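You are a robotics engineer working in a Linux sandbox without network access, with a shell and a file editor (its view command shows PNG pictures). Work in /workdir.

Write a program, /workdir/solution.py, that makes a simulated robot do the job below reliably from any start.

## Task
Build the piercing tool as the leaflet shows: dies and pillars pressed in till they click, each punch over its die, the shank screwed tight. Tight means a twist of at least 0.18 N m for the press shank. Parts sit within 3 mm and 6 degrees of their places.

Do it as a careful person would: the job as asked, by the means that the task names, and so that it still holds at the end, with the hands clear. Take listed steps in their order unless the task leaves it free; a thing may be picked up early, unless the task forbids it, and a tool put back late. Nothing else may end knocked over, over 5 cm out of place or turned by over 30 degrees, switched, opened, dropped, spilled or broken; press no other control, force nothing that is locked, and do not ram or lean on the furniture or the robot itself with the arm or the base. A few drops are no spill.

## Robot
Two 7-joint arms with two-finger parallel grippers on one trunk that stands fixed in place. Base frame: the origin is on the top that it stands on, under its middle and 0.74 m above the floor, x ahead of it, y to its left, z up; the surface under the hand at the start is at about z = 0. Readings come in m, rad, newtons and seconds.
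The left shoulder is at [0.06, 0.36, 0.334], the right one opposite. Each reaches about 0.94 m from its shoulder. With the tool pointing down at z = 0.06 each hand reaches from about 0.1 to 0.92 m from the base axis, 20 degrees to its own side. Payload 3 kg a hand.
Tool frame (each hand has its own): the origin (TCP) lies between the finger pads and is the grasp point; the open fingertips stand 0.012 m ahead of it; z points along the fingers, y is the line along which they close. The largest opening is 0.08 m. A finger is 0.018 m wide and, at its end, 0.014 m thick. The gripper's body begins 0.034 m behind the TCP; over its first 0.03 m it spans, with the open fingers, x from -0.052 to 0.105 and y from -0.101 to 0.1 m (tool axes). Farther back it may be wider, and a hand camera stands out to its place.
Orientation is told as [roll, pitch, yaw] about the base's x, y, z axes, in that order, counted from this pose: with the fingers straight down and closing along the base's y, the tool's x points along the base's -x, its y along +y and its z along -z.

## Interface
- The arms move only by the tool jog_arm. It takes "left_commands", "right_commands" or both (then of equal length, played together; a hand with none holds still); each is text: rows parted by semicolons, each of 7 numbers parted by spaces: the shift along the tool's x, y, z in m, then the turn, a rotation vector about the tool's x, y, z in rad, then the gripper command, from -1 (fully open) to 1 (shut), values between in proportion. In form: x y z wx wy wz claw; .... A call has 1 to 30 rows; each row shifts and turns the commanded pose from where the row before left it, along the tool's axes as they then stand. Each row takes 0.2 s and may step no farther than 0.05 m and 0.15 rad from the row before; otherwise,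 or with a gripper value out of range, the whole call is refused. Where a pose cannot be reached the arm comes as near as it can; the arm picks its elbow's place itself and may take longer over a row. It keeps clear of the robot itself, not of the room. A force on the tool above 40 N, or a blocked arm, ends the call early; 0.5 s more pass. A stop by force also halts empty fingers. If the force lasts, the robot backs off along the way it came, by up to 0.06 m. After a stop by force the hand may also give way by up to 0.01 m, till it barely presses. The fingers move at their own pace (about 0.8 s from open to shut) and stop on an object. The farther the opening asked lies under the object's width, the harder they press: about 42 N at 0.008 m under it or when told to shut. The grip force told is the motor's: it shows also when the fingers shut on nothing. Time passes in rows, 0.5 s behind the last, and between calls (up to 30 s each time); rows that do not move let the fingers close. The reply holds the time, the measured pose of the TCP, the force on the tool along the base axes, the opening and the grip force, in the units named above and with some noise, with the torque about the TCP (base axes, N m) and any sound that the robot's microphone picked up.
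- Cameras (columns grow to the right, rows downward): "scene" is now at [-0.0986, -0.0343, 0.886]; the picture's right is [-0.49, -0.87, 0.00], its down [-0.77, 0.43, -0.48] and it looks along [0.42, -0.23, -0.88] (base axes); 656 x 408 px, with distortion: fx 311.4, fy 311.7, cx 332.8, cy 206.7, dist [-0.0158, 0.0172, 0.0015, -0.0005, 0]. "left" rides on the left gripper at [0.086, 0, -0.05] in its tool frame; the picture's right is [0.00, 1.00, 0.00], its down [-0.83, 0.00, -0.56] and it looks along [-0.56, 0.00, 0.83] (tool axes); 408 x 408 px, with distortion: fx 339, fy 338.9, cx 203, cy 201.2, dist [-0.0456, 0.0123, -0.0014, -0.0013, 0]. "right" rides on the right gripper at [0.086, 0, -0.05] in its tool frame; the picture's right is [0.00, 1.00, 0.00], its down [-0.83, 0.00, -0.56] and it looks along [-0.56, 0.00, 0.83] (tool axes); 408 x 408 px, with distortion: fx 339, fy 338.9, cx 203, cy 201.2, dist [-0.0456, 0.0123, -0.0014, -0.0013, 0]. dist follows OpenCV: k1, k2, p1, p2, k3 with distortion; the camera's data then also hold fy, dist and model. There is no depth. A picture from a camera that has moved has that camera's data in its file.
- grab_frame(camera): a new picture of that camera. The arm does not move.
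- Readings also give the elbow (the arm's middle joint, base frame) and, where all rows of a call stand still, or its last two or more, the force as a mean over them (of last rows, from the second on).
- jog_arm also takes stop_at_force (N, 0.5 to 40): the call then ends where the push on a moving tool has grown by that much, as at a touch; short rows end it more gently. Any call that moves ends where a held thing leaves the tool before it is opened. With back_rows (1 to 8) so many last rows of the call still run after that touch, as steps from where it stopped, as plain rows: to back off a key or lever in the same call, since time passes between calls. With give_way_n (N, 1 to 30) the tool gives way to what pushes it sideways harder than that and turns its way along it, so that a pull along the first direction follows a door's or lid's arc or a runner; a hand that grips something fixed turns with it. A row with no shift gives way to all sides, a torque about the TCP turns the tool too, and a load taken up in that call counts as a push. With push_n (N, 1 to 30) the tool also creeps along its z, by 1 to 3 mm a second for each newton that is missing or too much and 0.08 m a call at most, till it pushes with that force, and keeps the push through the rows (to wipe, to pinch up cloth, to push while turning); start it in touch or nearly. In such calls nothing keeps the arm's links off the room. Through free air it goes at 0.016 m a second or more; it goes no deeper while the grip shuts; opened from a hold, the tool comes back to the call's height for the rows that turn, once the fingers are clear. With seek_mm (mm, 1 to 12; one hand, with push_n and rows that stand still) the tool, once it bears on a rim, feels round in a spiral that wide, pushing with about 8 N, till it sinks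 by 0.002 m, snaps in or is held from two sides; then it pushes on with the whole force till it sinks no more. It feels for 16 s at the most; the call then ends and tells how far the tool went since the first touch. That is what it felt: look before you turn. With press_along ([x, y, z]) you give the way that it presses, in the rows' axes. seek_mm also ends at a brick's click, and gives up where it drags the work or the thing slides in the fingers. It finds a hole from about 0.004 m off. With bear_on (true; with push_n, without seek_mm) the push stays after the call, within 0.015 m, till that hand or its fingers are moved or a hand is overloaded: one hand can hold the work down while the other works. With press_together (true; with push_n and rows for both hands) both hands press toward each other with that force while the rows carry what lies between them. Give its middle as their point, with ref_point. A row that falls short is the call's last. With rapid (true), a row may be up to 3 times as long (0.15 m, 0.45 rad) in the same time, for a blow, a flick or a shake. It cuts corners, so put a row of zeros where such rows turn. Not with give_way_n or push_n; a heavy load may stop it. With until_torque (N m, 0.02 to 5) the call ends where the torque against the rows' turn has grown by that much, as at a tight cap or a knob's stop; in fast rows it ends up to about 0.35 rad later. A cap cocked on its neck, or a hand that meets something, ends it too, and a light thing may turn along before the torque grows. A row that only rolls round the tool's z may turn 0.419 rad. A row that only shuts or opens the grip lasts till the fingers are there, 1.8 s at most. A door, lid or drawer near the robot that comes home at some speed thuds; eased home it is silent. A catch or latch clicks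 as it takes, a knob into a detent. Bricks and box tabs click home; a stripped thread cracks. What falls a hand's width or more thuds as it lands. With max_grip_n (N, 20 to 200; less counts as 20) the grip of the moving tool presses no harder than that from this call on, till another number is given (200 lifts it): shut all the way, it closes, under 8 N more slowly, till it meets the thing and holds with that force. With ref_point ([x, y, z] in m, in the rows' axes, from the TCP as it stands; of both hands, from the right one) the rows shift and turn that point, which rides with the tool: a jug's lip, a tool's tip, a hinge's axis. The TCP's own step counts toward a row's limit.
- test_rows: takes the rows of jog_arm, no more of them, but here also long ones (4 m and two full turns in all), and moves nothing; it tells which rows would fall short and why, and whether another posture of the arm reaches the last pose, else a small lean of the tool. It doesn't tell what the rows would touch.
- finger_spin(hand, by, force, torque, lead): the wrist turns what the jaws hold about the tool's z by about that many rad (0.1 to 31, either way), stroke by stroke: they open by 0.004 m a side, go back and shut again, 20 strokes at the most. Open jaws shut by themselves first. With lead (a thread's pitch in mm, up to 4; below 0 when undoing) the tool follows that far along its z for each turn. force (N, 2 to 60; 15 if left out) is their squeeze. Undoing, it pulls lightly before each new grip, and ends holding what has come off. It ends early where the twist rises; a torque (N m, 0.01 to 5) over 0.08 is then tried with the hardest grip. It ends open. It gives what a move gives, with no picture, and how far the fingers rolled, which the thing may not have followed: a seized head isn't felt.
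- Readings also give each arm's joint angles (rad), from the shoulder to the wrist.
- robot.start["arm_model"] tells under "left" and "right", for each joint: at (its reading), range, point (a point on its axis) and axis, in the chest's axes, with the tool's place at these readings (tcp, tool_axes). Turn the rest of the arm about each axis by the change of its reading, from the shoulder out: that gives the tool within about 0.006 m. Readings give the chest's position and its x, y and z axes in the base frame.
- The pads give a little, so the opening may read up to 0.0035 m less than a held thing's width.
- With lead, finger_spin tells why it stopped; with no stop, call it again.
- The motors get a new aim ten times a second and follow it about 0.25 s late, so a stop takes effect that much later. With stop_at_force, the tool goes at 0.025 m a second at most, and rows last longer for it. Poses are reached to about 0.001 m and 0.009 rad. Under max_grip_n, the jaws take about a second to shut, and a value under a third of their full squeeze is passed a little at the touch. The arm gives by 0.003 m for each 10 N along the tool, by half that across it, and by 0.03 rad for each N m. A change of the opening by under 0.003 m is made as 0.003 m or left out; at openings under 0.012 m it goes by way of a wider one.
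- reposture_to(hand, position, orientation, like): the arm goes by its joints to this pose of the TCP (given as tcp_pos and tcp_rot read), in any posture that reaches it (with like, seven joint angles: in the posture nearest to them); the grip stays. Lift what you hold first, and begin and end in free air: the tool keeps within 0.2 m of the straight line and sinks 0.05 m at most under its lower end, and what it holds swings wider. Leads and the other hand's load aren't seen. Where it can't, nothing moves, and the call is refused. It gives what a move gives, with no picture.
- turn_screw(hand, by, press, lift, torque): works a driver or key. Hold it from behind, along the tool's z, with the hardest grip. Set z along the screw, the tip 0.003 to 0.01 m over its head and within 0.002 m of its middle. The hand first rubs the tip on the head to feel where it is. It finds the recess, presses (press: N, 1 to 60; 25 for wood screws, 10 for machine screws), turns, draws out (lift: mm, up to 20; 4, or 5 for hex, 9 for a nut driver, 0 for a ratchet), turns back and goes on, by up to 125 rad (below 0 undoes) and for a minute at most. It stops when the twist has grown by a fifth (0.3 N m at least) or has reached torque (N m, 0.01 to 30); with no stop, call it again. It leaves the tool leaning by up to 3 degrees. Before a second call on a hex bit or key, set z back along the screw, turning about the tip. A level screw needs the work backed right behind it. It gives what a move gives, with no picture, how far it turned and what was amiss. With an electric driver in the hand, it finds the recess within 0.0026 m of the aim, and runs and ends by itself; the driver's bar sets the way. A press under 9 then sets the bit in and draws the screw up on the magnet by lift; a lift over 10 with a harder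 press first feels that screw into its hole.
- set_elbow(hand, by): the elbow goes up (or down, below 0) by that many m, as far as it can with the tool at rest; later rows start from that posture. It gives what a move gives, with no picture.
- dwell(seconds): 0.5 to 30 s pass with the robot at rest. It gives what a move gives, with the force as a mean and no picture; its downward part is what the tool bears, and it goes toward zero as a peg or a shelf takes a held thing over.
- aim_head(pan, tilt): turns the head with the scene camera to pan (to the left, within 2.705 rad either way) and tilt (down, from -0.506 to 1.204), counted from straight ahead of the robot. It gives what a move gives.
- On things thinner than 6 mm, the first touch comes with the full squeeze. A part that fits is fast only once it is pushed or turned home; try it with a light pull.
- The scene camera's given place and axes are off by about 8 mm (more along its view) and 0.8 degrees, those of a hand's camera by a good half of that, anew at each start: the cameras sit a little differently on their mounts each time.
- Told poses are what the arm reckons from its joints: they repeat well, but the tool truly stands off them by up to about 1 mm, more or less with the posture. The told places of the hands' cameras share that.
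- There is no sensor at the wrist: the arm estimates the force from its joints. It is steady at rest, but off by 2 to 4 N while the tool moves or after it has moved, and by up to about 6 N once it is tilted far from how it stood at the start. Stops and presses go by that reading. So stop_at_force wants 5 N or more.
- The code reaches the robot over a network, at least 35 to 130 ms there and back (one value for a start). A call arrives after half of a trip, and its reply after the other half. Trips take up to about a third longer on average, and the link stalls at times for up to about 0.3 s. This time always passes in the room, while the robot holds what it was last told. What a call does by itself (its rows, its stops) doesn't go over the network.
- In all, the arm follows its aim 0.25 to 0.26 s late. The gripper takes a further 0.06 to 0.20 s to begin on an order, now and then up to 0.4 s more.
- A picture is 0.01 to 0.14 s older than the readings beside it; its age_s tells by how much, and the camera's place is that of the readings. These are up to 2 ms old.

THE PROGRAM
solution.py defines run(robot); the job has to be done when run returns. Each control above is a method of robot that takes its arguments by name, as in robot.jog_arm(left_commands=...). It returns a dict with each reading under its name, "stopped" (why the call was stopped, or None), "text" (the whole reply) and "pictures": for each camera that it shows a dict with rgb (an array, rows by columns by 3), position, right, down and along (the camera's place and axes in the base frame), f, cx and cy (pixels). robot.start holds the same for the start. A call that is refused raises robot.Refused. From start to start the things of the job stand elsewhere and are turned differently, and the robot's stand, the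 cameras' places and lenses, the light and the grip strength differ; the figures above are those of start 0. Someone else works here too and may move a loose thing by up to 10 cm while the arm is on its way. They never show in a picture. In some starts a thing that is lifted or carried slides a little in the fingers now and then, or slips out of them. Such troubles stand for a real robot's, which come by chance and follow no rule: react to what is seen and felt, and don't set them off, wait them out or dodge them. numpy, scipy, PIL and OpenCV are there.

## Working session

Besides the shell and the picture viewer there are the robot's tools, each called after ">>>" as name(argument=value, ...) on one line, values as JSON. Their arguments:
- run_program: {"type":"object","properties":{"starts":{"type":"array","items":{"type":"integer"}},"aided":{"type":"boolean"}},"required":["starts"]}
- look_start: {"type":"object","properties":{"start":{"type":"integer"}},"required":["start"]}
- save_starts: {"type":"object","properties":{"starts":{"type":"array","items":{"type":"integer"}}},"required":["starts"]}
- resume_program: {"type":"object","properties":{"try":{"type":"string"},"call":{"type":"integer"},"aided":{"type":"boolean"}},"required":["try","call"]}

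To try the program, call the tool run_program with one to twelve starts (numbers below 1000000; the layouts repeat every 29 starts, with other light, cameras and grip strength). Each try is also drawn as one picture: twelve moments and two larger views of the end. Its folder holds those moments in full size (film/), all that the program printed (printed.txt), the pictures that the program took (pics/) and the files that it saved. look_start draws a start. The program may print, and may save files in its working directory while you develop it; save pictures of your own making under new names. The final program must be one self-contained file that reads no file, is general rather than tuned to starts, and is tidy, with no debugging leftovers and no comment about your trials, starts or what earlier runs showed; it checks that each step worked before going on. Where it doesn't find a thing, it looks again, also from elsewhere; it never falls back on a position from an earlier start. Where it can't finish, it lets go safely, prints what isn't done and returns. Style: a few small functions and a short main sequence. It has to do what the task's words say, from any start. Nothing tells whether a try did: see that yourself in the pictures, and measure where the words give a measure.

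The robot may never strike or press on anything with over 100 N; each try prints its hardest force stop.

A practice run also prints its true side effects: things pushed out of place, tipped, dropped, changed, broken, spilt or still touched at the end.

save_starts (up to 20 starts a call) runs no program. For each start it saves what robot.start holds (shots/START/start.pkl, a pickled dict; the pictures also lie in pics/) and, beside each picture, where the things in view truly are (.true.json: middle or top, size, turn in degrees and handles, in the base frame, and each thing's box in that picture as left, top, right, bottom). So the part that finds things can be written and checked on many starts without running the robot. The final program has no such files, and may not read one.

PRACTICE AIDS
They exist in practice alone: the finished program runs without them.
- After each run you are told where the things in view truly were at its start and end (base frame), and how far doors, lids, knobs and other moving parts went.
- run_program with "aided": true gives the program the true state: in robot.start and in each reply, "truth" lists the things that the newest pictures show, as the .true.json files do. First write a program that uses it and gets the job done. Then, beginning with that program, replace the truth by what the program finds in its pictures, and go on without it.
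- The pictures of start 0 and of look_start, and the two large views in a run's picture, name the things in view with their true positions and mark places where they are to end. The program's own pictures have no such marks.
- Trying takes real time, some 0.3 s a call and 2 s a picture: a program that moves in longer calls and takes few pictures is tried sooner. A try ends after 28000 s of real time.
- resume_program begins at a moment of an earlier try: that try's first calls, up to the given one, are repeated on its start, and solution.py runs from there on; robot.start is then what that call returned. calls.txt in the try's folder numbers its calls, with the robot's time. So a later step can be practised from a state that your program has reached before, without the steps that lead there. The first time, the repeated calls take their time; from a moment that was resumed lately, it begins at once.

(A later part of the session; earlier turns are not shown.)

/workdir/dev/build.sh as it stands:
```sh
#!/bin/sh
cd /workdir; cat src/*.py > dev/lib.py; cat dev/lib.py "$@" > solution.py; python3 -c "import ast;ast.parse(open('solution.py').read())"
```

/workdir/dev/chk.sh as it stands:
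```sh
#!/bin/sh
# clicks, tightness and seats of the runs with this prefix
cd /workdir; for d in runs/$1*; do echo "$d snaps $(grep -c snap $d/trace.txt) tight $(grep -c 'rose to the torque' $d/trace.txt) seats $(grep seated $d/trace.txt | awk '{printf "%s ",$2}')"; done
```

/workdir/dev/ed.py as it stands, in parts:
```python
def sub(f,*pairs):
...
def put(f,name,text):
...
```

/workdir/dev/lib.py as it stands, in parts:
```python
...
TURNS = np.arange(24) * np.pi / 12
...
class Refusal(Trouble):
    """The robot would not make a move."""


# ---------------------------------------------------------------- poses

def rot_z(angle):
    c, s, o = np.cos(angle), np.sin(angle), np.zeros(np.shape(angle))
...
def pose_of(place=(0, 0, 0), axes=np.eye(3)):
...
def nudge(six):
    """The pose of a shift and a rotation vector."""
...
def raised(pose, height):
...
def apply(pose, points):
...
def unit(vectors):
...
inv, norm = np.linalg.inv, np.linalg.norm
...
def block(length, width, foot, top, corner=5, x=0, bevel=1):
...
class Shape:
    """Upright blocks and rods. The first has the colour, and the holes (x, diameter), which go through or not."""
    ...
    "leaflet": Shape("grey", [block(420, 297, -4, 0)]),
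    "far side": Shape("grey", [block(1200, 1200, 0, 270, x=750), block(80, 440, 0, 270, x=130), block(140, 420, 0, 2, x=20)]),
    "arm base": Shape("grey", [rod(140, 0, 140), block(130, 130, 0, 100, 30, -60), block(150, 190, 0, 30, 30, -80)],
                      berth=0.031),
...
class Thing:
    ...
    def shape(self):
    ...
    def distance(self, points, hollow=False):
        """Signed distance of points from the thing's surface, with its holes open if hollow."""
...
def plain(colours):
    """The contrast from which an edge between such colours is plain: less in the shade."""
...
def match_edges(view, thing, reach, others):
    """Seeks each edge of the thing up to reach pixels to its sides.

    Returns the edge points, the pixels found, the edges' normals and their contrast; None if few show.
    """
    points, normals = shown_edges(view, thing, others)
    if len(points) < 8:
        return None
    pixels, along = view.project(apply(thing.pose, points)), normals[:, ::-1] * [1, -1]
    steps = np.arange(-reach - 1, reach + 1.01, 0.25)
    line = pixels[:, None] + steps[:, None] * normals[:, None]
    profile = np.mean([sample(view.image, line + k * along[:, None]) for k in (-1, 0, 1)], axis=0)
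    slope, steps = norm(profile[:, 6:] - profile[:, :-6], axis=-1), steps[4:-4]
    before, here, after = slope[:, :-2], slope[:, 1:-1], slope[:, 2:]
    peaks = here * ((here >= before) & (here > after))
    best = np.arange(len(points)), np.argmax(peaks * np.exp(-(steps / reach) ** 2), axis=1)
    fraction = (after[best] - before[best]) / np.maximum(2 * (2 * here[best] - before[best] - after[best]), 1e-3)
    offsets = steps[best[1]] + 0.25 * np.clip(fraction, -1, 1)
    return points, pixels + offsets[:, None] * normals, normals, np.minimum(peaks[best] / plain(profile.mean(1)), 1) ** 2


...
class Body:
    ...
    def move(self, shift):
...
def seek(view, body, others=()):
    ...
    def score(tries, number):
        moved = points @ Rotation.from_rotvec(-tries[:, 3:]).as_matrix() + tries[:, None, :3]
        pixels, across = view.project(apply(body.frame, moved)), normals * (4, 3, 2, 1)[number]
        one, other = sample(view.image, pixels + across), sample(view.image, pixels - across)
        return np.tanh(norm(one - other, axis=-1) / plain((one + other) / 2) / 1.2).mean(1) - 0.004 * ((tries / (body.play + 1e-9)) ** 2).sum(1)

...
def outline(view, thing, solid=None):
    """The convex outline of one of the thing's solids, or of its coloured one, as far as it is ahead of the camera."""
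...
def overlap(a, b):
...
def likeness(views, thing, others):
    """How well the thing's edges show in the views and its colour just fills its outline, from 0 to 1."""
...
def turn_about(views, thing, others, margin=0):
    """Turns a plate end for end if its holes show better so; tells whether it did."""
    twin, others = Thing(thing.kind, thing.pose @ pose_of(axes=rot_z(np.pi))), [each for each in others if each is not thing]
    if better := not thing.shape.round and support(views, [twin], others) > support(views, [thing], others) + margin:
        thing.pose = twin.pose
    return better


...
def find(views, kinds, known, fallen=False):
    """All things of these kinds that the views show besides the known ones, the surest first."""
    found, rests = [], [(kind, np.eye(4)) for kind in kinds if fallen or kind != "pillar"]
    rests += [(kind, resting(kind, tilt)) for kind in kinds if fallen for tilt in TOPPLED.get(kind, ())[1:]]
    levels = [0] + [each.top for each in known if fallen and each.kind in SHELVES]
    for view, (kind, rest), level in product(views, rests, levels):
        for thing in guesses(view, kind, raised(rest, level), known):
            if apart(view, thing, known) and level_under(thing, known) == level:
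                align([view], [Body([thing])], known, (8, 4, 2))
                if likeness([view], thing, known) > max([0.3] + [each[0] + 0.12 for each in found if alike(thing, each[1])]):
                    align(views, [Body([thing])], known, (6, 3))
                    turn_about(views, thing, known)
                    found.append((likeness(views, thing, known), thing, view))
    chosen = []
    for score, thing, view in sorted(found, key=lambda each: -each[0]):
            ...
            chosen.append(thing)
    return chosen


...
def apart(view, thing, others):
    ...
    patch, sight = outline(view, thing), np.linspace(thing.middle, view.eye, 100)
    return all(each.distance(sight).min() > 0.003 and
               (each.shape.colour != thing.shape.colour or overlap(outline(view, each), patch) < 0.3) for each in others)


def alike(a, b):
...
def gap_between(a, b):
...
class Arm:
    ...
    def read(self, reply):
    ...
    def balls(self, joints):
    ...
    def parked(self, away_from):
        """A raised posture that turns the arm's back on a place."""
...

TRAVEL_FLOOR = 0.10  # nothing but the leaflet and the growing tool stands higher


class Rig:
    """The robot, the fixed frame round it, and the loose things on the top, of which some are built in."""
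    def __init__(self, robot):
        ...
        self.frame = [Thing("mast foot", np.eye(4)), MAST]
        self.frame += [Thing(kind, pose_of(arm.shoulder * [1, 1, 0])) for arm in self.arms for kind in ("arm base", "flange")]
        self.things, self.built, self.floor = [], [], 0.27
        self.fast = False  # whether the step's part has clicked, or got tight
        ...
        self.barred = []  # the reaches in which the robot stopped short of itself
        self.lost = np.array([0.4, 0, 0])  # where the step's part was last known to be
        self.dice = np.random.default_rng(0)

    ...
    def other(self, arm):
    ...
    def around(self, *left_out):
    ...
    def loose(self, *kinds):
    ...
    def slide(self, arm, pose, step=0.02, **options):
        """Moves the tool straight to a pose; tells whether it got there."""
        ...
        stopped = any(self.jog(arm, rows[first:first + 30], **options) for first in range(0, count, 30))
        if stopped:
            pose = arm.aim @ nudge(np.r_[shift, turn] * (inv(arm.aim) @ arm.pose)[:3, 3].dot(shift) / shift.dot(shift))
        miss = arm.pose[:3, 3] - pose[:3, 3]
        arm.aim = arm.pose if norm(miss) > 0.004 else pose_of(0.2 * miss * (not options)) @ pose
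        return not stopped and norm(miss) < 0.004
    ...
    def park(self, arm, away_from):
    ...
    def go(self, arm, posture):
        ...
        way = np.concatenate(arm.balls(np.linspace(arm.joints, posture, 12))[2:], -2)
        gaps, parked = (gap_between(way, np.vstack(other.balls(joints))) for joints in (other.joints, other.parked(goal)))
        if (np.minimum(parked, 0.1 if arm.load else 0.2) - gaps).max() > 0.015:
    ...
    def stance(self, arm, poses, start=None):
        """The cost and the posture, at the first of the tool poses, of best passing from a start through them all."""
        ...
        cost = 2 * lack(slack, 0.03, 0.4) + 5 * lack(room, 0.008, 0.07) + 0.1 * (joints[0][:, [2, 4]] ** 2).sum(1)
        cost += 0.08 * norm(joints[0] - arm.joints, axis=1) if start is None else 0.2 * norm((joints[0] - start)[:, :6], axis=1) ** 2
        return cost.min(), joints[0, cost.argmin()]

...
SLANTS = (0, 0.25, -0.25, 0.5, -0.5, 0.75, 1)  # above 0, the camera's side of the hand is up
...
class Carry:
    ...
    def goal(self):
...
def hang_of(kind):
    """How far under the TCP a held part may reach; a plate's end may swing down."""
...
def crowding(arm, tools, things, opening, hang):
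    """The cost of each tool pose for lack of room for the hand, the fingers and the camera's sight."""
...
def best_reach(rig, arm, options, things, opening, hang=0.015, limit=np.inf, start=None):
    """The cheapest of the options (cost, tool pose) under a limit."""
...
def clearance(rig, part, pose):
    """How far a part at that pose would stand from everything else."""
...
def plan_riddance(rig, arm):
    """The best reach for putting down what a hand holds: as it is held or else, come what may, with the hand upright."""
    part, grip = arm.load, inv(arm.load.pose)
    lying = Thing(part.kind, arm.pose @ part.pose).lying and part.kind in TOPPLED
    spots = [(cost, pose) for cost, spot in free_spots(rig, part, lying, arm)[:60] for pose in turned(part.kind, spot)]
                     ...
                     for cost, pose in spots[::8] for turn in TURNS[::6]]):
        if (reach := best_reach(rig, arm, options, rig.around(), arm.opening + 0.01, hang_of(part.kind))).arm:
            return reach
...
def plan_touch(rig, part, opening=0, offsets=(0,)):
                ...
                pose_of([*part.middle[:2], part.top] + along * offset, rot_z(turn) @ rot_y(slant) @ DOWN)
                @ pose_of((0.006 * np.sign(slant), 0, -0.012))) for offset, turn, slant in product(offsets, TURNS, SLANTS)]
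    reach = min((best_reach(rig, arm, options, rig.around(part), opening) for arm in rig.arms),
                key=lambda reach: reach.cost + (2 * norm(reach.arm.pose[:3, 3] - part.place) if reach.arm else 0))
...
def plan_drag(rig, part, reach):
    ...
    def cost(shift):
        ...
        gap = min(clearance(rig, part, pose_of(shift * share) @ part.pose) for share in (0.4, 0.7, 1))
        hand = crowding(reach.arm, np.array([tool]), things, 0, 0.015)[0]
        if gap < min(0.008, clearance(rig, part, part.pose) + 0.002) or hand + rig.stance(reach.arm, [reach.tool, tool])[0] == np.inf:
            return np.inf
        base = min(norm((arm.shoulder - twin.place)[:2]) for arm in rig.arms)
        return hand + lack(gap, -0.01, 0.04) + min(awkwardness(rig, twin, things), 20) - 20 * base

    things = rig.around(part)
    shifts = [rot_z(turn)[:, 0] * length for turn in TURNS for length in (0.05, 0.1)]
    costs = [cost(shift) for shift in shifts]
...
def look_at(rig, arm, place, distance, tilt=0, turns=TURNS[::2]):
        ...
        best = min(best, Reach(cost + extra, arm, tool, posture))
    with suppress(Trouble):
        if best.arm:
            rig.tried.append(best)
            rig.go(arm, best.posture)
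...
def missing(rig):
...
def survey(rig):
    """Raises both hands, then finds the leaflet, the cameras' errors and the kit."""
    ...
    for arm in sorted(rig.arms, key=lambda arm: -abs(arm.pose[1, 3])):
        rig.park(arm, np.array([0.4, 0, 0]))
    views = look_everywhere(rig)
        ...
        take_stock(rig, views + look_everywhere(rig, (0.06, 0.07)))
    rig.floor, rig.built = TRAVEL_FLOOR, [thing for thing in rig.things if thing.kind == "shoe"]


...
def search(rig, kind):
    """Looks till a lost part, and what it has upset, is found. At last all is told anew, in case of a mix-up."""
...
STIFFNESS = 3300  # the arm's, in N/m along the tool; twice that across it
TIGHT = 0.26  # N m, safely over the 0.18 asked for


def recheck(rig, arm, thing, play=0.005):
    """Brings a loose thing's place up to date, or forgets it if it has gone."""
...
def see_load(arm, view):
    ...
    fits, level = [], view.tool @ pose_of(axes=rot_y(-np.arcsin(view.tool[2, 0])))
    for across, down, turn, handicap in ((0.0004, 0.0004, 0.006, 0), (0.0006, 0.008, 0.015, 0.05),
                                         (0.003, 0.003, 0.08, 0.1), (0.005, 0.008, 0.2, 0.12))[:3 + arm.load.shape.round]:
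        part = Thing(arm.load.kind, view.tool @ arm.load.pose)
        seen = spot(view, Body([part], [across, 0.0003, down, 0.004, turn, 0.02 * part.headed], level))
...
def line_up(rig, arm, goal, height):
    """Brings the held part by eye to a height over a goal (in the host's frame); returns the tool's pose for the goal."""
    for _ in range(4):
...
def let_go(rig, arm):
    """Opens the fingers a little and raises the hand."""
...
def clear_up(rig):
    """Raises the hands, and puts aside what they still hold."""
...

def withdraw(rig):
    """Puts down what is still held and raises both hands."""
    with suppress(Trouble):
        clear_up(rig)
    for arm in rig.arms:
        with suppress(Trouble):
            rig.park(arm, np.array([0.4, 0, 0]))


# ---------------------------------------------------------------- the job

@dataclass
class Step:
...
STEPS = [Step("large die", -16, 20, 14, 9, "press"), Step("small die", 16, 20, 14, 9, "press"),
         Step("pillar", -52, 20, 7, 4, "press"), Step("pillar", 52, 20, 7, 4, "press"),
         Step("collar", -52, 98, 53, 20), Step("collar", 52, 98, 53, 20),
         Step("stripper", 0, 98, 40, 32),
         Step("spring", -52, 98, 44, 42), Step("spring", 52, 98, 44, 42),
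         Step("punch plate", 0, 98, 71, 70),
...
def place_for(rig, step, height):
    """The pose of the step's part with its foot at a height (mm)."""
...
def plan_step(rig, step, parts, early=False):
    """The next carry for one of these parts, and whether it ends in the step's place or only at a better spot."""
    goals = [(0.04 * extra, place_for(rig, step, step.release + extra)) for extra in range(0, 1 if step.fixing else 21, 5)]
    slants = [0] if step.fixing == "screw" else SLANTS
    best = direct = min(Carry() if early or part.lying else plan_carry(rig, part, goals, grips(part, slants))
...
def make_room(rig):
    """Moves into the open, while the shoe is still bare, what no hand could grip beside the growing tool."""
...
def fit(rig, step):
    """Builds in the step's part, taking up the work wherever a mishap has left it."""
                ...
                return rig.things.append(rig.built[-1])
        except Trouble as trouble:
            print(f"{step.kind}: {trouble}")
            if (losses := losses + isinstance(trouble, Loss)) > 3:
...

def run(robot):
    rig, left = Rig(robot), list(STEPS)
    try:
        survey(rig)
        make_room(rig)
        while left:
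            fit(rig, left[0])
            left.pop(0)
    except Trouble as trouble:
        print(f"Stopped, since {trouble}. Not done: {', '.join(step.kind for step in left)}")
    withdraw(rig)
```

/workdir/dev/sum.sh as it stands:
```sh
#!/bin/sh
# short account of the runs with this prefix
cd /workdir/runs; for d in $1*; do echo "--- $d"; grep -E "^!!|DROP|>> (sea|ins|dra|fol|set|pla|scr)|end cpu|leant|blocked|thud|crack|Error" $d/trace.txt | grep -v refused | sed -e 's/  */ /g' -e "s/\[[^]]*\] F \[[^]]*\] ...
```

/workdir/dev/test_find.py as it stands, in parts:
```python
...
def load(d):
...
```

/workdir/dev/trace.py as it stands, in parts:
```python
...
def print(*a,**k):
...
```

```bash
cd /workdir; cp -r src tmp/src_before_tidy; cd dev && python3 - <<'EOF'
from ed import *
sub('10_shapes.py',
'''    "far side": Shape("grey", [block(1200, 1200, 0, 270, x=750), block(80, 440, 0, 270, x=130), block(140, 420, 0, 2, x=20)]),''',
'''    "far side": Shape("grey", [block(1200, 1200, 0, 270, x=750), block(80, 440, 0, 270, x=130),
                               block(140, 420, 0, 2, x=20)]),''',
'''    """The robot would not make a move."""

''','''    """The robot would not make a move."""


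MISHAPS = Trouble, ArithmeticError, ValueError, cv2.error  # a fit can break down on a poor picture

''')
sub('20_vision.py',
'''    return points, pixels + offsets[:, None] * normals, normals, np.minimum(peaks[best] / plain(profile.mean(1)), 1) ** 2''',
'''    contrast = np.minimum(peaks[best] / plain(profile.mean(1)), 1) ** 2
    return points, pixels + offsets[:, None] * normals, normals, contrast''',
'''        return np.tanh(norm(one - other, axis=-1) / plain((one + other) / 2) / 1.2).mean(1) - 0.004 * ((tries / (body.play + 1e-9)) ** 2).sum(1)''',
'''        contrast = np.tanh(norm(one - other, axis=-1) / plain((one + other) / 2) / 1.2)
        return contrast.mean(1) - 0.004 * ((tries / (body.play + 1e-9)) ** 2).sum(1)''')
sub('25_finding.py','@cache\n@cache\n','@cache\n',
'''    twin, others = Thing(thing.kind, thing.pose @ pose_of(axes=rot_z(np.pi))), [each for each in others if each is not thing]
''','''    twin = Thing(thing.kind, thing.pose @ pose_of(axes=rot_z(np.pi)))
    others = [each for each in others if each is not thing]
''',
'''                if likeness([view], thing, known) > max([0.3] + [each[0] + 0.12 for each in found if alike(thing, each[1])]):
''','''                rivals = [score + 0.12 for score, rival, _ in found if alike(thing, rival)]
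                if likeness([view], thing, known) > max([0.3] + rivals):
''',
'''    return all(each.distance(sight).min() > 0.003 and
               (each.shape.colour != thing.shape.colour or overlap(outline(view, each), patch) < 0.3) for each in others)''',
'''    return all(each.distance(sight).min() > 0.003
               and (each.shape.colour != thing.shape.colour or overlap(outline(view, each), patch) < 0.3)
               for each in others)''')
sub('40_rig.py',
'''        self.frame += [Thing(kind, pose_of(arm.shoulder * [1, 1, 0])) for arm in self.arms for kind in ("arm base", "flange")]''',
'''        self.frame += [Thing(kind, pose_of(arm.shoulder * [1, 1, 0]))
                       for arm in self.arms for kind in ("arm base", "flange")]''',
'''        if stopped:
            pose = arm.aim @ nudge(np.r_[shift, turn] * (inv(arm.aim) @ arm.pose)[:3, 3].dot(shift) / shift.dot(shift))
''','''        if stopped:
            gone = unit(shift) * (apply(inv(arm.aim), arm.pose[:3, 3]) @ unit(shift))
            pose = pose_of(apply(arm.aim, gone), (arm.pose if norm(turn) > 0.005 else pose)[:3, :3])
''',
'''        gaps, parked = (gap_between(way, np.vstack(other.balls(joints))) for joints in (other.joints, other.parked(goal)))''',
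'''        gaps, parked = (gap_between(way, np.vstack(other.balls(each))) for each in (other.joints, other.parked(goal)))''',
'''        cost += 0.08 * norm(joints[0] - arm.joints, axis=1) if start is None else 0.2 * norm((joints[0] - start)[:, :6], axis=1) ** 2
''','''        if start is None:
            cost += 0.08 * norm(joints[0] - arm.joints, axis=1)
        else:
            cost += 0.2 * norm((joints[0] - start)[:, :6], axis=1) ** 2
''')
sub('50_planning.py',
'''    """The best reach for putting down what a hand holds: as it is held or else, come what may, with the hand upright."""''',
'''    """The best reach for putting down what a hand holds: as it is held, or else with the hand upright."""''',
'''    part, grip = arm.load, inv(arm.load.pose)
''','''    part, grip, hang = arm.load, inv(arm.load.pose), hang_of(arm.load.kind)
''',
'''        if (reach := best_reach(rig, arm, options, rig.around(), arm.opening + 0.01, hang_of(part.kind))).arm:''',
'''        if options and (reach := best_reach(rig, arm, options, rig.around(), arm.opening + 0.01, hang)).arm:''',
'''                @ pose_of((0.006 * np.sign(slant), 0, -0.012))) for offset, turn, slant in product(offsets, TURNS, SLANTS)]''',
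'''                @ pose_of((0.006 * np.sign(slant), 0, -0.012)))
               for offset, turn, slant in product(offsets, TURNS, SLANTS)]''',
'''        hand = crowding(reach.arm, np.array([tool]), things, 0, 0.015)[0]
        if gap < min(0.008, clearance(rig, part, part.pose) + 0.002) or hand + rig.stance(reach.arm, [reach.tool, tool])[0] == np.inf:
            return np.inf
''','''        hand = crowding(reach.arm, np.array([tool]), things, 0, 0.015)[0]
        if gap < least or hand + rig.stance(reach.arm, [reach.tool, tool])[0] == np.inf:
            return np.inf
''',
'''    things = rig.around(part)
    shifts =''','''    things, least = rig.around(part), min(0.008, clearance(rig, part, part.pose) + 0.002)
    shifts =''')
sub('60_looking.py',
'''    rig.floor, rig.built = TRAVEL_FLOOR, [thing for thing in rig.things if thing.kind == "shoe"]
''','''    rig.floor = TRAVEL_FLOOR
    if "shoe" in missing(rig):
        search(rig, "shoe")
    rig.built = rig.loose("shoe")
''')
sub('70_handling.py',
'''    for across, down, turn, handicap in ((0.0004, 0.0004, 0.006, 0), (0.0006, 0.008, 0.015, 0.05),
                                         (0.003, 0.003, 0.08, 0.1), (0.005, 0.008, 0.2, 0.12))[:3 + arm.load.shape.round]:
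''','''    for across, down, turn, handicap in SLIDES[:3 + arm.load.shape.round]:
''',
'''TIGHT = 0.26  # N m, safely over the 0.18 asked for
''','''TIGHT = 0.26  # N m, safely over the 0.18 asked for
SLIDES = (  # how far a held part may have gone across, down and round, and how much better it then has to show
    (0.0004, 0.0004, 0.006, 0), (0.0006, 0.008, 0.015, 0.05), (0.003, 0.003, 0.08, 0.1), (0.005, 0.008, 0.2, 0.12))
''',
'''    """Brings the held part by eye to a height over a goal (in the host's frame); returns the tool's pose for the goal."""''',
'''    """Brings the held part by eye to a height over a goal (in the host's frame); gives the tool's pose for it."""''')
put('70_handling.py','withdraw','''
def withdraw(rig):
    """Puts down what is still held, at worst by touch just where the hand is, and raises both hands."""
    with suppress(*MISHAPS):
        clear_up(rig)
    for arm in rig.arms:
        with suppress(Trouble):
            if arm.load:
                rig.slide(arm, raised(arm.aim, 0.012 - arm.aim[2, 3]), 0.003, stop_at_force=6)
                let_go(rig, arm)
            rig.park(arm, FRONT)
''')
sub('60_looking.py','rig.park(arm, np.array([0.4, 0, 0]))','rig.park(arm, FRONT)')
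sub('40_rig.py','self.lost = np.array([0.4, 0, 0])  #','self.lost = FRONT  #',
'''TRAVEL_FLOOR = 0.10  # nothing but the leaflet and the growing tool stands higher
''','''TRAVEL_FLOOR = 0.10  # nothing but the leaflet and the growing tool stands higher
FRONT = np.array([0.4, 0, 0])  # the middle of the top before the robot
''')
sub('80_job.py',
'''    goals = [(0.04 * extra, place_for(rig, step, step.release + extra)) for extra in range(0, 1 if step.fixing else 21, 5)]
''','''    drops = [0] if step.fixing else range(0, 21, 5)
    goals = [(0.04 * drop, place_for(rig, step, step.release + drop)) for drop in drops]
''',
'''            with suppress(Trouble):
                clear_up(rig)
                if step.kind in missing''','''            with suppress(*MISHAPS):
                clear_up(rig)
                if step.kind in missing''',
'''        except Trouble as trouble:
            print(f"{step.kind}: {trouble}")''','''        except MISHAPS as trouble:
            print(f"{step.kind}: {trouble}")''')
put('80_job.py','run','''
def run(robot):
    rig, left = Rig(robot), list(STEPS)
    try:
        survey(rig)
        make_room(rig)
        while left:
            fit(rig, left[0])
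            left.pop(0)
    except MISHAPS as trouble:
        print(f"Stopped, since {trouble}. Not done: {', '.join(step.kind for step in left)}")
    withdraw(rig)
''')
EOF
cd ..; awk 'length>120{print FILENAME":"FNR": "length}' src/*.py; sh dev/build.sh dev/trace.py; cat runs/041_start55/printed.txt | head -20; python3 - <<'EOF'
import ast,re
s=open('/workdir/dev/lib.py').read();t=ast.parse(s)
names=[n.name for n in ast.walk(t) if isinstance(n,(ast.FunctionDef,ast.ClassDef))]+[x.id for n in t.body if isinstance(n,ast.Assign) for x in ast.walk(n.targets[0]) if isinstance(x,ast.Name)]
print([n for n in names if len(re.findall(r'\b'+n+r'\b',s))<2])
print(sorted(((n.end_lineno-n.lineno+1,n.name) for n in ast.walk(t) if isinstance(n,ast.FunctionDef)),reverse=True)[:8])
EOF
```

```text
['run']
[(34, 'find_path'), (24, 'tune_camera'), (24, 'take'), (22, 'postures'), (21, 'search'), (20, 'match_edges'), (20, 'inspect'), (20, 'improve')]
```

```bash
cd /workdir/dev && python3 - <<'EOF'
from ed import *
put('80_job.py','run','''
def run(robot):
    rig, left = Rig(robot), list(STEPS)
    try:
        survey(rig)
        make_room(rig)
        while left:
            fit(rig, left[0])
            left.pop(0)
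        print("The tool is built: the dies and pillars have clicked, the rest is seated, and the shank is tight.")
    except MISHAPS as trouble:
        print(f"Stopped, since {trouble}. Not done: {', '.join(step.kind for step in left)}")
    withdraw(rig)
''')
EOF
cd ..; sh dev/build.sh dev/trace.py
```

```text
(no output)
```

>>> run_program(starts=[95,68,60,61], aided=true)

```text
start 95: the program ran to its end; ended at 1449 s after 663 calls; force stops 0; side effects: none; picture: runs/042_start95/film.png
truly, at the start (base frame, m): die shoe middle [0.406, -0.17, 0.01], turned -144.0 degrees; stripper collar middle [0.576, -0.432, 0.006], turned 130.0 degrees; blue die spring middle [0.241, -0.234, 0.014], turned -25.0 degrees; blue die spring middle [0.296, -0.276, 0.014], turned -84.0 degrees; large piercing punch middle [0.171, -0.188, 0.031], turned 41.0 degrees; small piercing punch middle [0.35, -0.095, 0.031], turned -131.0 degrees; black stripper plate middle [0.387, -0.417, 0.005], turned 33.0 degrees; orange punch plate middle [0.513, -0.276, 0.018], turned -143.0 degrees; guide pillar middle [0.158, 0.007, 0.052], turned -64.0 degrees; guide pillar middle [0.181, -0.039, 0.052], turned -64.0 degrees; large die button middle [0.214, 0.059, 0.01], turned 45.0 degrees; small die button middle [0.259, -0.382, 0.01], turned -55.0 degrees; press shank middle [0.321, -0.045, 0.018], turned -43.0 degrees; piercing tool leaflet middle [0.56, -0.021, 0.133], turned -41.0 degrees; pillar and punch holder middle [0.192, -0.063, 0.012], turned -64.0 degrees
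truly, at the end (base frame, m): die shoe middle [0.406, -0.17, 0.01], turned -144.0 degrees; large piercing punch middle [0.419, -0.16, 0.065], turned 79.0 degrees; black stripper plate middle [0.406, -0.17, 0.037], turned -143.0 degrees; orange punch plate middle [0.406, -0.17, 0.088], turned -143.0 degrees; guide pillar middle [0.364, -0.2, 0.051], turned -83.0 degrees; guide pillar middle [0.448, -0.139, 0.051], turned 172.0 degrees; press shank middle [0.406, -0.17, 0.114], turned 88.0 degrees

start 68: the program ran to its end; ended at 1317 s after 595 calls; force stops 0; side effects: none; picture: runs/042_start68/film.png
truly, at the start (base frame, m): die shoe middle [0.332, -0.233, 0.01], turned -45.0 degrees; stripper collar middle [0.592, -0.322, 0.006], turned 83.0 degrees; blue die spring middle [0.249, -0.283, 0.014], turned 173.0 degrees; stripper collar middle [0.415, -0.333, 0.006], turned -55.0 degrees; blue die spring middle [0.469, -0.429, 0.014], turned 19.0 degrees; large piercing punch middle [0.365, -0.353, 0.031], turned -16.0 degrees; small piercing punch middle [0.355, -0.07, 0.031], turned 1.0 degrees; black stripper plate middle [0.573, -0.467, 0.005], turned -164.0 degrees; orange punch plate middle [0.479, -0.219, 0.018], turned -54.0 degrees; guide pillar middle [0.134, -0.043, 0.052], turned -58.0 degrees; guide pillar middle [0.161, -0.087, 0.052], turned -58.0 degrees; large die button middle [0.255, 0.053, 0.01], turned -51.0 degrees; small die button middle [0.083, 0.064, 0.01], turned -25.0 degrees; press shank middle [0.37, -0.138, 0.018], turned -41.0 degrees; piercing tool leaflet middle [0.563, -0.042, 0.133], turned -44.0 degrees
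truly, at the end (base frame, m): die shoe middle [0.332, -0.233, 0.01], turned -45.0 degrees; large piercing punch middle [0.321, -0.222, 0.065], turned 0.0 degrees; black stripper plate middle [0.332, -0.234, 0.037], turned -45.0 degrees; orange punch plate middle [0.333, -0.233, 0.088], turned -46.0 degrees; guide pillar middle [0.369, -0.27, 0.051], turned 50.0 degrees; guide pillar middle [0.296, -0.197, 0.051], turned 75.0 degrees; press shank middle [0.333, -0.233, 0.114], turned -4.0 degrees

start 60: the program ran to its end; ended at 1335 s after 617 calls; force stops 1, the hardest at 40 N; side effects: none; picture: runs/042_start60/film.png
truly, at the start (base frame, m): die shoe middle [0.268, 0.281, 0.01], turned 56.0 degrees; stripper collar middle [0.205, 0.355, 0.006], turned -57.0 degrees; blue die spring middle [0.167, 0.309, 0.014], turned -59.0 degrees; stripper collar middle [0.233, 0.096, 0.006], turned -103.0 degrees; blue die spring middle [0.438, 0.138, 0.014], turned -137.0 degrees; large piercing punch middle [0.394, 0.168, 0.031], turned -139.0 degrees; black stripper plate middle [0.111, 0.165, 0.005], turned -40.0 degrees; orange punch plate middle [0.312, 0.006, 0.018], turned 56.0 degrees; guide pillar middle [0.583, 0.389, 0.052], turned -130.0 degrees; guide pillar middle [0.549, 0.349, 0.052], turned -130.0 degrees; large die button middle [0.292, 0.133, 0.01], turned 59.0 degrees; small die button middle [0.518, 0.176, 0.01], turned -38.0 degrees; press shank middle [0.328, 0.464, 0.018], turned -156.0 degrees; piercing tool leaflet middle [0.521, -0.027, 0.133], turned -130.0 degrees; pillar and punch holder middle [0.532, 0.329, 0.012], turned -130.0 degrees
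truly, at the end (base frame, m): die shoe middle [0.268, 0.281, 0.01], turned 56.0 degrees; black stripper plate middle [0.268, 0.281, 0.037], turned 56.0 degrees; orange punch plate middle [0.268, 0.281, 0.088], turned 57.0 degrees; guide pillar middle [0.297, 0.324, 0.051], turned -155.0 degrees; guide pillar middle [0.239, 0.238, 0.051], turned -22.0 degrees; press shank middle [0.268, 0.281, 0.114], turned -50.0 degrees

start 61: the program ran to its end; ended at 1534 s after 709 calls; force stops 0; side effects: none; picture: runs/042_start61/film.png
truly, at the start (base frame, m): die shoe middle [0.262, 0.314, 0.01], turned -52.0 degrees; stripper collar middle [0.381, 0.117, 0.006], turned 120.0 degrees; blue die spring middle [0.117, 0.007, 0.014], turned -66.0 degrees; stripper collar middle [0.171, -0.046, 0.006], turned -26.0 degrees; blue die spring middle [0.376, 0.182, 0.014], turned -127.0 degrees; large piercing punch middle [0.468, 0.212, 0.031], turned 31.0 degrees; small piercing punch middle [0.224, 0.101, 0.031], turned 180.0 degrees; black stripper plate middle [0.221, 0.197, 0.005], turned -33.0 degrees; orange punch plate middle [0.271, 0.022, 0.018], turned 43.0 degrees; guide pillar middle [0.572, 0.418, 0.052], turned -136.0 degrees; guide pillar middle [0.535, 0.382, 0.052], turned -136.0 degrees; large die button middle [0.41, 0.263, 0.01], turned 53.0 degrees; small die button middle [0.384, 0.453, 0.01], turned -167.0 degrees; press shank middle [0.696, 0.344, 0.018], turned 62.0 degrees; piercing tool leaflet middle [0.485, -0.009, 0.133], turned -126.0 degrees; pillar and punch holder middle [0.516, 0.364, 0.012], turned -136.0 degrees
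truly, at the end (base frame, m): die shoe middle [0.262, 0.314, 0.01], turned -52.0 degrees; black stripper plate middle [0.262, 0.314, 0.037], turned -52.0 degrees; orange punch plate middle [0.262, 0.314, 0.088], turned -51.0 degrees; guide pillar middle [0.294, 0.273, 0.051], turned 172.0 degrees; guide pillar middle [0.23, 0.355, 0.051], turned -19.0 degrees; press shank middle [0.262, 0.314, 0.114], turned -161.0 degrees
```

```bash
cd /workdir; sh dev/sum.sh 042; sh dev/chk.sh 042; grep -c "" solution.py
```

```text
--- 042_start60
 >> set_down #81;!! #508 the shank is not where it was; >> search #509; >> set_down #527;end cpu186;
--- 042_start61
!! #438 the spring slipped out; >> search #439; >> set_down #459; >> set_down #611;end cpu222;
--- 042_start68
!! #89 the large die slipped out; >> search #90;!! #303 the collar slipped out; >> search #304;!! #461 the large punch slipped out; >> search #462;end cpu153;
--- 042_start95
!! #139 the small die slipped out; >> search #139; >> inspect #142; >> plan_clearing #152; >> set_down #169; >> set_down #189; >> set_down #211;end cpu225;
runs/042_start60 snaps 4 tight 2 seats -0.2 0.6 0.2 -0.0 0.2 -0.2 -0.2 -0.3 -0.1 tool 
runs/042_start61 snaps 4 tight 2 seats 0.2 0.3 0.1 -0.3 0.2 0.2 -0.4 0.1 -0.0 tool 
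runs/042_start68 snaps 4 tight 2 seats 0.1 0.4 0.1 -0.6 0.1 0.1 -0.2 -0.2 -1.3 tool 
runs/042_start95 snaps 4 tight 2 seats 0.0 0.5 0.6 -0.8 -1.3 0.4 0.0 -0.1 -0.1 tool 
1840
```

>>> run_program(starts=[63,64,65,67,69], aided=true)

```text
start 63: the program ran to its end; ended at 1324 s after 613 calls; force stops 0; side effects: none; picture: runs/043_start63/film.png
truly, at the start (base frame, m): die shoe middle [0.279, 0.275, 0.01], turned 56.0 degrees; stripper collar middle [0.187, 0.045, 0.006], turned -49.0 degrees; blue die spring middle [0.276, -0.022, 0.014], turned -132.0 degrees; stripper collar middle [0.408, 0.06, 0.006], turned -49.0 degrees; blue die spring middle [0.094, 0.21, 0.014], turned -175.0 degrees; large piercing punch middle [0.291, 0.114, 0.031], turned 63.0 degrees; small piercing punch middle [0.455, 0.493, 0.031], turned 85.0 degrees; black stripper plate middle [0.12, 0.107, 0.005], turned 14.0 degrees; orange punch plate middle [0.209, -0.144, 0.018], turned -169.0 degrees; guide pillar middle [0.533, 0.367, 0.052], turned -134.0 degrees; guide pillar middle [0.496, 0.33, 0.052], turned -134.0 degrees; large die button middle [0.449, 0.189, 0.01], turned -76.0 degrees; small die button middle [0.264, 0.396, 0.01], turned 58.0 degrees; press shank middle [0.372, 0.17, 0.018], turned 140.0 degrees; piercing tool leaflet middle [0.594, 0.035, 0.133], turned -139.0 degrees; pillar and punch holder middle [0.478, 0.311, 0.012], turned -134.0 degrees
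truly, at the end (base frame, m): die shoe middle [0.279, 0.275, 0.01], turned 56.0 degrees; blue die spring middle [0.308, 0.319, 0.056], turned -131.0 degrees; blue die spring middle [0.25, 0.232, 0.056], turned 166.0 degrees; large piercing punch middle [0.27, 0.262, 0.065], turned 32.0 degrees; small piercing punch middle [0.288, 0.289, 0.065], turned 91.0 degrees; black stripper plate middle [0.279, 0.275, 0.037], turned 57.0 degrees; orange punch plate middle [0.279, 0.275, 0.088], turned 57.0 degrees; guide pillar middle [0.308, 0.318, 0.051], turned -33.0 degrees; guide pillar middle [0.25, 0.232, 0.051], turned -49.0 degrees; press shank middle [0.279, 0.275, 0.114], turned -121.0 degrees

start 64: the program ran to its end; ended at 1352 s after 593 calls; force stops 1, the hardest at 40 N; side effects: none; picture: runs/043_start64/film.png
truly, at the start (base frame, m): die shoe middle [0.332, -0.233, 0.01], turned -45.0 degrees; stripper collar middle [0.402, -0.417, 0.006], turned 154.0 degrees; blue die spring middle [0.592, -0.473, 0.014], turned 12.0 degrees; stripper collar middle [0.388, -0.334, 0.006], turned 104.0 degrees; blue die spring middle [0.29, -0.388, 0.014], turned -97.0 degrees; large piercing punch middle [0.235, -0.237, 0.031], turned -158.0 degrees; small piercing punch middle [0.313, -0.108, 0.031], turned -51.0 degrees; black stripper plate middle [0.163, -0.281, 0.005], turned -21.0 degrees; orange punch plate middle [0.452, -0.194, 0.018], turned 161.0 degrees; guide pillar middle [0.142, 0.03, 0.052], turned -21.0 degrees; guide pillar middle [0.191, 0.011, 0.052], turned -21.0 degrees; large die button middle [0.474, -0.351, 0.01], turned -58.0 degrees; small die button middle [0.152, -0.101, 0.01], turned 59.0 degrees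; press shank middle [0.03, -0.191, 0.018], turned -45.0 degrees; piercing tool leaflet middle [0.625, -0.096, 0.133], turned -44.0 degrees; pillar and punch holder middle [0.215, 0.001, 0.012], turned -21.0 degrees
truly, at the end (base frame, m): die shoe middle [0.332, -0.233, 0.01], turned -45.0 degrees; blue die spring middle [0.295, -0.197, 0.056], turned -7.0 degrees; small piercing punch middle [0.344, -0.245, 0.065], turned -98.0 degrees; black stripper plate middle [0.332, -0.233, 0.037], turned -45.0 degrees; orange punch plate middle [0.332, -0.233, 0.088], turned -44.0 degrees; guide pillar middle [0.369, -0.27, 0.051], turned -90.0 degrees; guide pillar middle [0.296, -0.197, 0.051], turned -60.0 degrees; press shank middle [0.332, -0.233, 0.114], turned 168.0 degrees

start 65: the program ran to its end; ended at 1264 s after 563 calls; force stops 0; side effects: none; picture: runs/043_start65/film.png
truly, at the start (base frame, m): die shoe middle [0.356, -0.19, 0.01], turned 138.0 degrees; stripper collar middle [0.631, -0.368, 0.006], turned 28.0 degrees; blue die spring middle [0.687, -0.4, 0.014], turned 13.0 degrees; stripper collar middle [0.317, -0.515, 0.006], turned -61.0 degrees; blue die spring middle [0.355, -0.394, 0.014], turned 178.0 degrees; large piercing punch middle [0.199, -0.322, 0.031], turned 37.0 degrees; small piercing punch middle [0.188, -0.272, 0.031], turned 35.0 degrees; black stripper plate middle [0.443, -0.36, 0.005], turned -44.0 degrees; orange punch plate middle [0.526, -0.28, 0.018], turned 15.0 degrees; guide pillar middle [0.138, 0.012, 0.052], turned -46.0 degrees; guide pillar middle [0.174, -0.025, 0.052], turned -46.0 degrees; large die button middle [0.298, -0.272, 0.01], turned -166.0 degrees; small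 die button middle [0.337, -0.052, 0.01], turned 174.0 degrees; press shank middle [0.149, -0.163, 0.018], turned 122.0 degrees; piercing tool leaflet middle [0.571, -0.021, 0.133], turned -48.0 degrees
truly, at the end (base frame, m): die shoe middle [0.356, -0.19, 0.01], turned 138.0 degrees; blue die spring middle [0.396, -0.225, 0.056], turned -30.0 degrees; large piercing punch middle [0.368, -0.2, 0.065], turned 14.0 degrees; black stripper plate middle [0.356, -0.19, 0.037], turned 138.0 degrees; orange punch plate middle [0.356, -0.19, 0.088], turned 138.0 degrees; guide pillar middle [0.317, -0.156, 0.051], turned -42.0 degrees; guide pillar middle [0.395, -0.225, 0.051], turned 154.0 degrees; press shank middle [0.356, -0.19, 0.114], turned 49.0 degrees

start 67: the program ran to its end; ended at 1433 s after 651 calls; force stops 0; side effects: none; picture: runs/043_start67/film.png
truly, at the start (base frame, m): die shoe middle [0.341, -0.234, 0.01], turned -58.0 degrees; stripper collar middle [0.678, -0.363, 0.006], turned 156.0 degrees; stripper collar middle [0.399, -0.498, 0.006], turned 19.0 degrees; blue die spring middle [0.574, -0.493, 0.014], turned -54.0 degrees; large piercing punch middle [0.19, -0.23, 0.031], turned 71.0 degrees; small piercing punch middle [0.27, -0.445, 0.031], turned 166.0 degrees; black stripper plate middle [0.41, -0.425, 0.005], turned -40.0 degrees; orange punch plate middle [0.514, -0.335, 0.018], turned -19.0 degrees; guide pillar middle [0.187, 0.037, 0.052], turned -52.0 degrees; guide pillar middle [0.219, -0.004, 0.052], turned -52.0 degrees; large die button middle [0.24, -0.325, 0.01], turned -77.0 degrees; small die button middle [0.453, -0.168, 0.01], turned -58.0 degrees; press shank middle [0.009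, -0.129, 0.018], turned 65.0 degrees; piercing tool leaflet middle [0.569, -0.026, 0.133], turned -49.0 degrees
truly, at the end (base frame, m): die shoe middle [0.342, -0.234, 0.01], turned -58.0 degrees; blue die spring middle [0.314, -0.19, 0.056], turned -175.0 degrees; large piercing punch middle [0.333, -0.221, 0.065], turned 149.0 degrees; black stripper plate middle [0.342, -0.234, 0.037], turned -59.0 degrees; orange punch plate middle [0.342, -0.234, 0.088], turned -58.0 degrees; guide pillar middle [0.369, -0.279, 0.051], turned -104.0 degrees; guide pillar middle [0.314, -0.19, 0.051], turned -42.0 degrees; press shank middle [0.342, -0.234, 0.114], turned 92.0 degrees

start 69: the program ran to its end; ended at 1339 s after 602 calls; force stops 1, the hardest at 40 N; side effects: none; picture: runs/043_start69/film.png
truly, at the start (base frame, m): die shoe middle [0.285, -0.5, 0.01], turned -113.0 degrees; stripper collar middle [0.52, -0.547, 0.006], turned -94.0 degrees; blue die spring middle [0.607, -0.343, 0.014], turned -30.0 degrees; stripper collar middle [0.482, -0.205, 0.006], turned -81.0 degrees; blue die spring middle [0.161, -0.217, 0.014], turned -86.0 degrees; large piercing punch middle [0.21, -0.333, 0.031], turned 159.0 degrees; small piercing punch middle [0.113, -0.204, 0.031], turned -136.0 degrees; black stripper plate middle [0.377, -0.135, 0.005], turned -35.0 degrees; orange punch plate middle [0.41, -0.375, 0.018], turned -150.0 degrees; guide pillar middle [0.131, -0.005, 0.052], turned -58.0 degrees; guide pillar middle [0.159, -0.049, 0.052], turned -58.0 degrees; large die button middle [0.509, -0.319, 0.01], turned 94.0 degrees; small die button middle [0.307, -0.216, 0.01], turned 162.0 degrees; press shank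 middle [0.278, 0.002, 0.018], turned 22.0 degrees; piercing tool leaflet middle [0.565, -0.025, 0.133], turned -55.0 degrees; reducer leaflet middle [0.605, 0.323, 0.133], turned 135.0 degrees
truly, at the end (base frame, m): die shoe middle [0.285, -0.5, 0.01], turned -114.0 degrees; large piercing punch middle [0.292, -0.485, 0.065], turned -160.0 degrees; black stripper plate middle [0.285, -0.5, 0.037], turned -113.0 degrees; orange punch plate middle [0.285, -0.5, 0.088], turned -113.0 degrees; guide pillar middle [0.265, -0.548, 0.051], turned -113.0 degrees; guide pillar middle [0.306, -0.453, 0.051], turned 35.0 degrees; small die button middle [0.279, -0.515, 0.019], turned 50.0 degrees; press shank middle [0.285, -0.5, 0.114], turned -65.0 degrees
```

```bash
cd /workdir; sh dev/sum.sh 043; sh dev/chk.sh 043
```

```text
--- 043_start63
!! #308 the spring slipped out; >> search #309; >> inspect #314; >> set_down #390;end cpu232;
--- 043_start64
 >> plan_clearing #50; >> drag #50; >> search #67;end cpu230;
--- 043_start65
end cpu177;
--- 043_start67
!! #279 the collar slipped out; >> search #280;!! #327 the stripper slipped out; >> search #328;!! #531 the shank slipped out; >> search #532; >> set_down #556;end cpu237;
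--- 043_start69
end cpu235;
runs/043_start63 snaps 4 tight 2 seats -0.1 0.1 0.0 0.5 -0.3 -0.0 -0.2 -0.1 -0.5 tool 
runs/043_start64 snaps 4 tight 2 seats 0.1 0.9 0.3 -0.4 0.3 -0.2 -0.3 0.3 -0.2 tool 
runs/043_start65 snaps 4 tight 2 seats 0.1 -0.3 0.2 0.4 -0.3 0.3 -0.1 0.2 -0.9 tool 
runs/043_start67 snaps 4 tight 2 seats 0.3 -0.1 0.3 -0.2 -0.4 -0.1 -0.0 -0.3 -0.8 tool 
runs/043_start69 snaps 4 tight 2 seats 0.0 0.2 -0.3 0.3 0.3 -0.3 -0.4 0.2 -0.3 tool 
```

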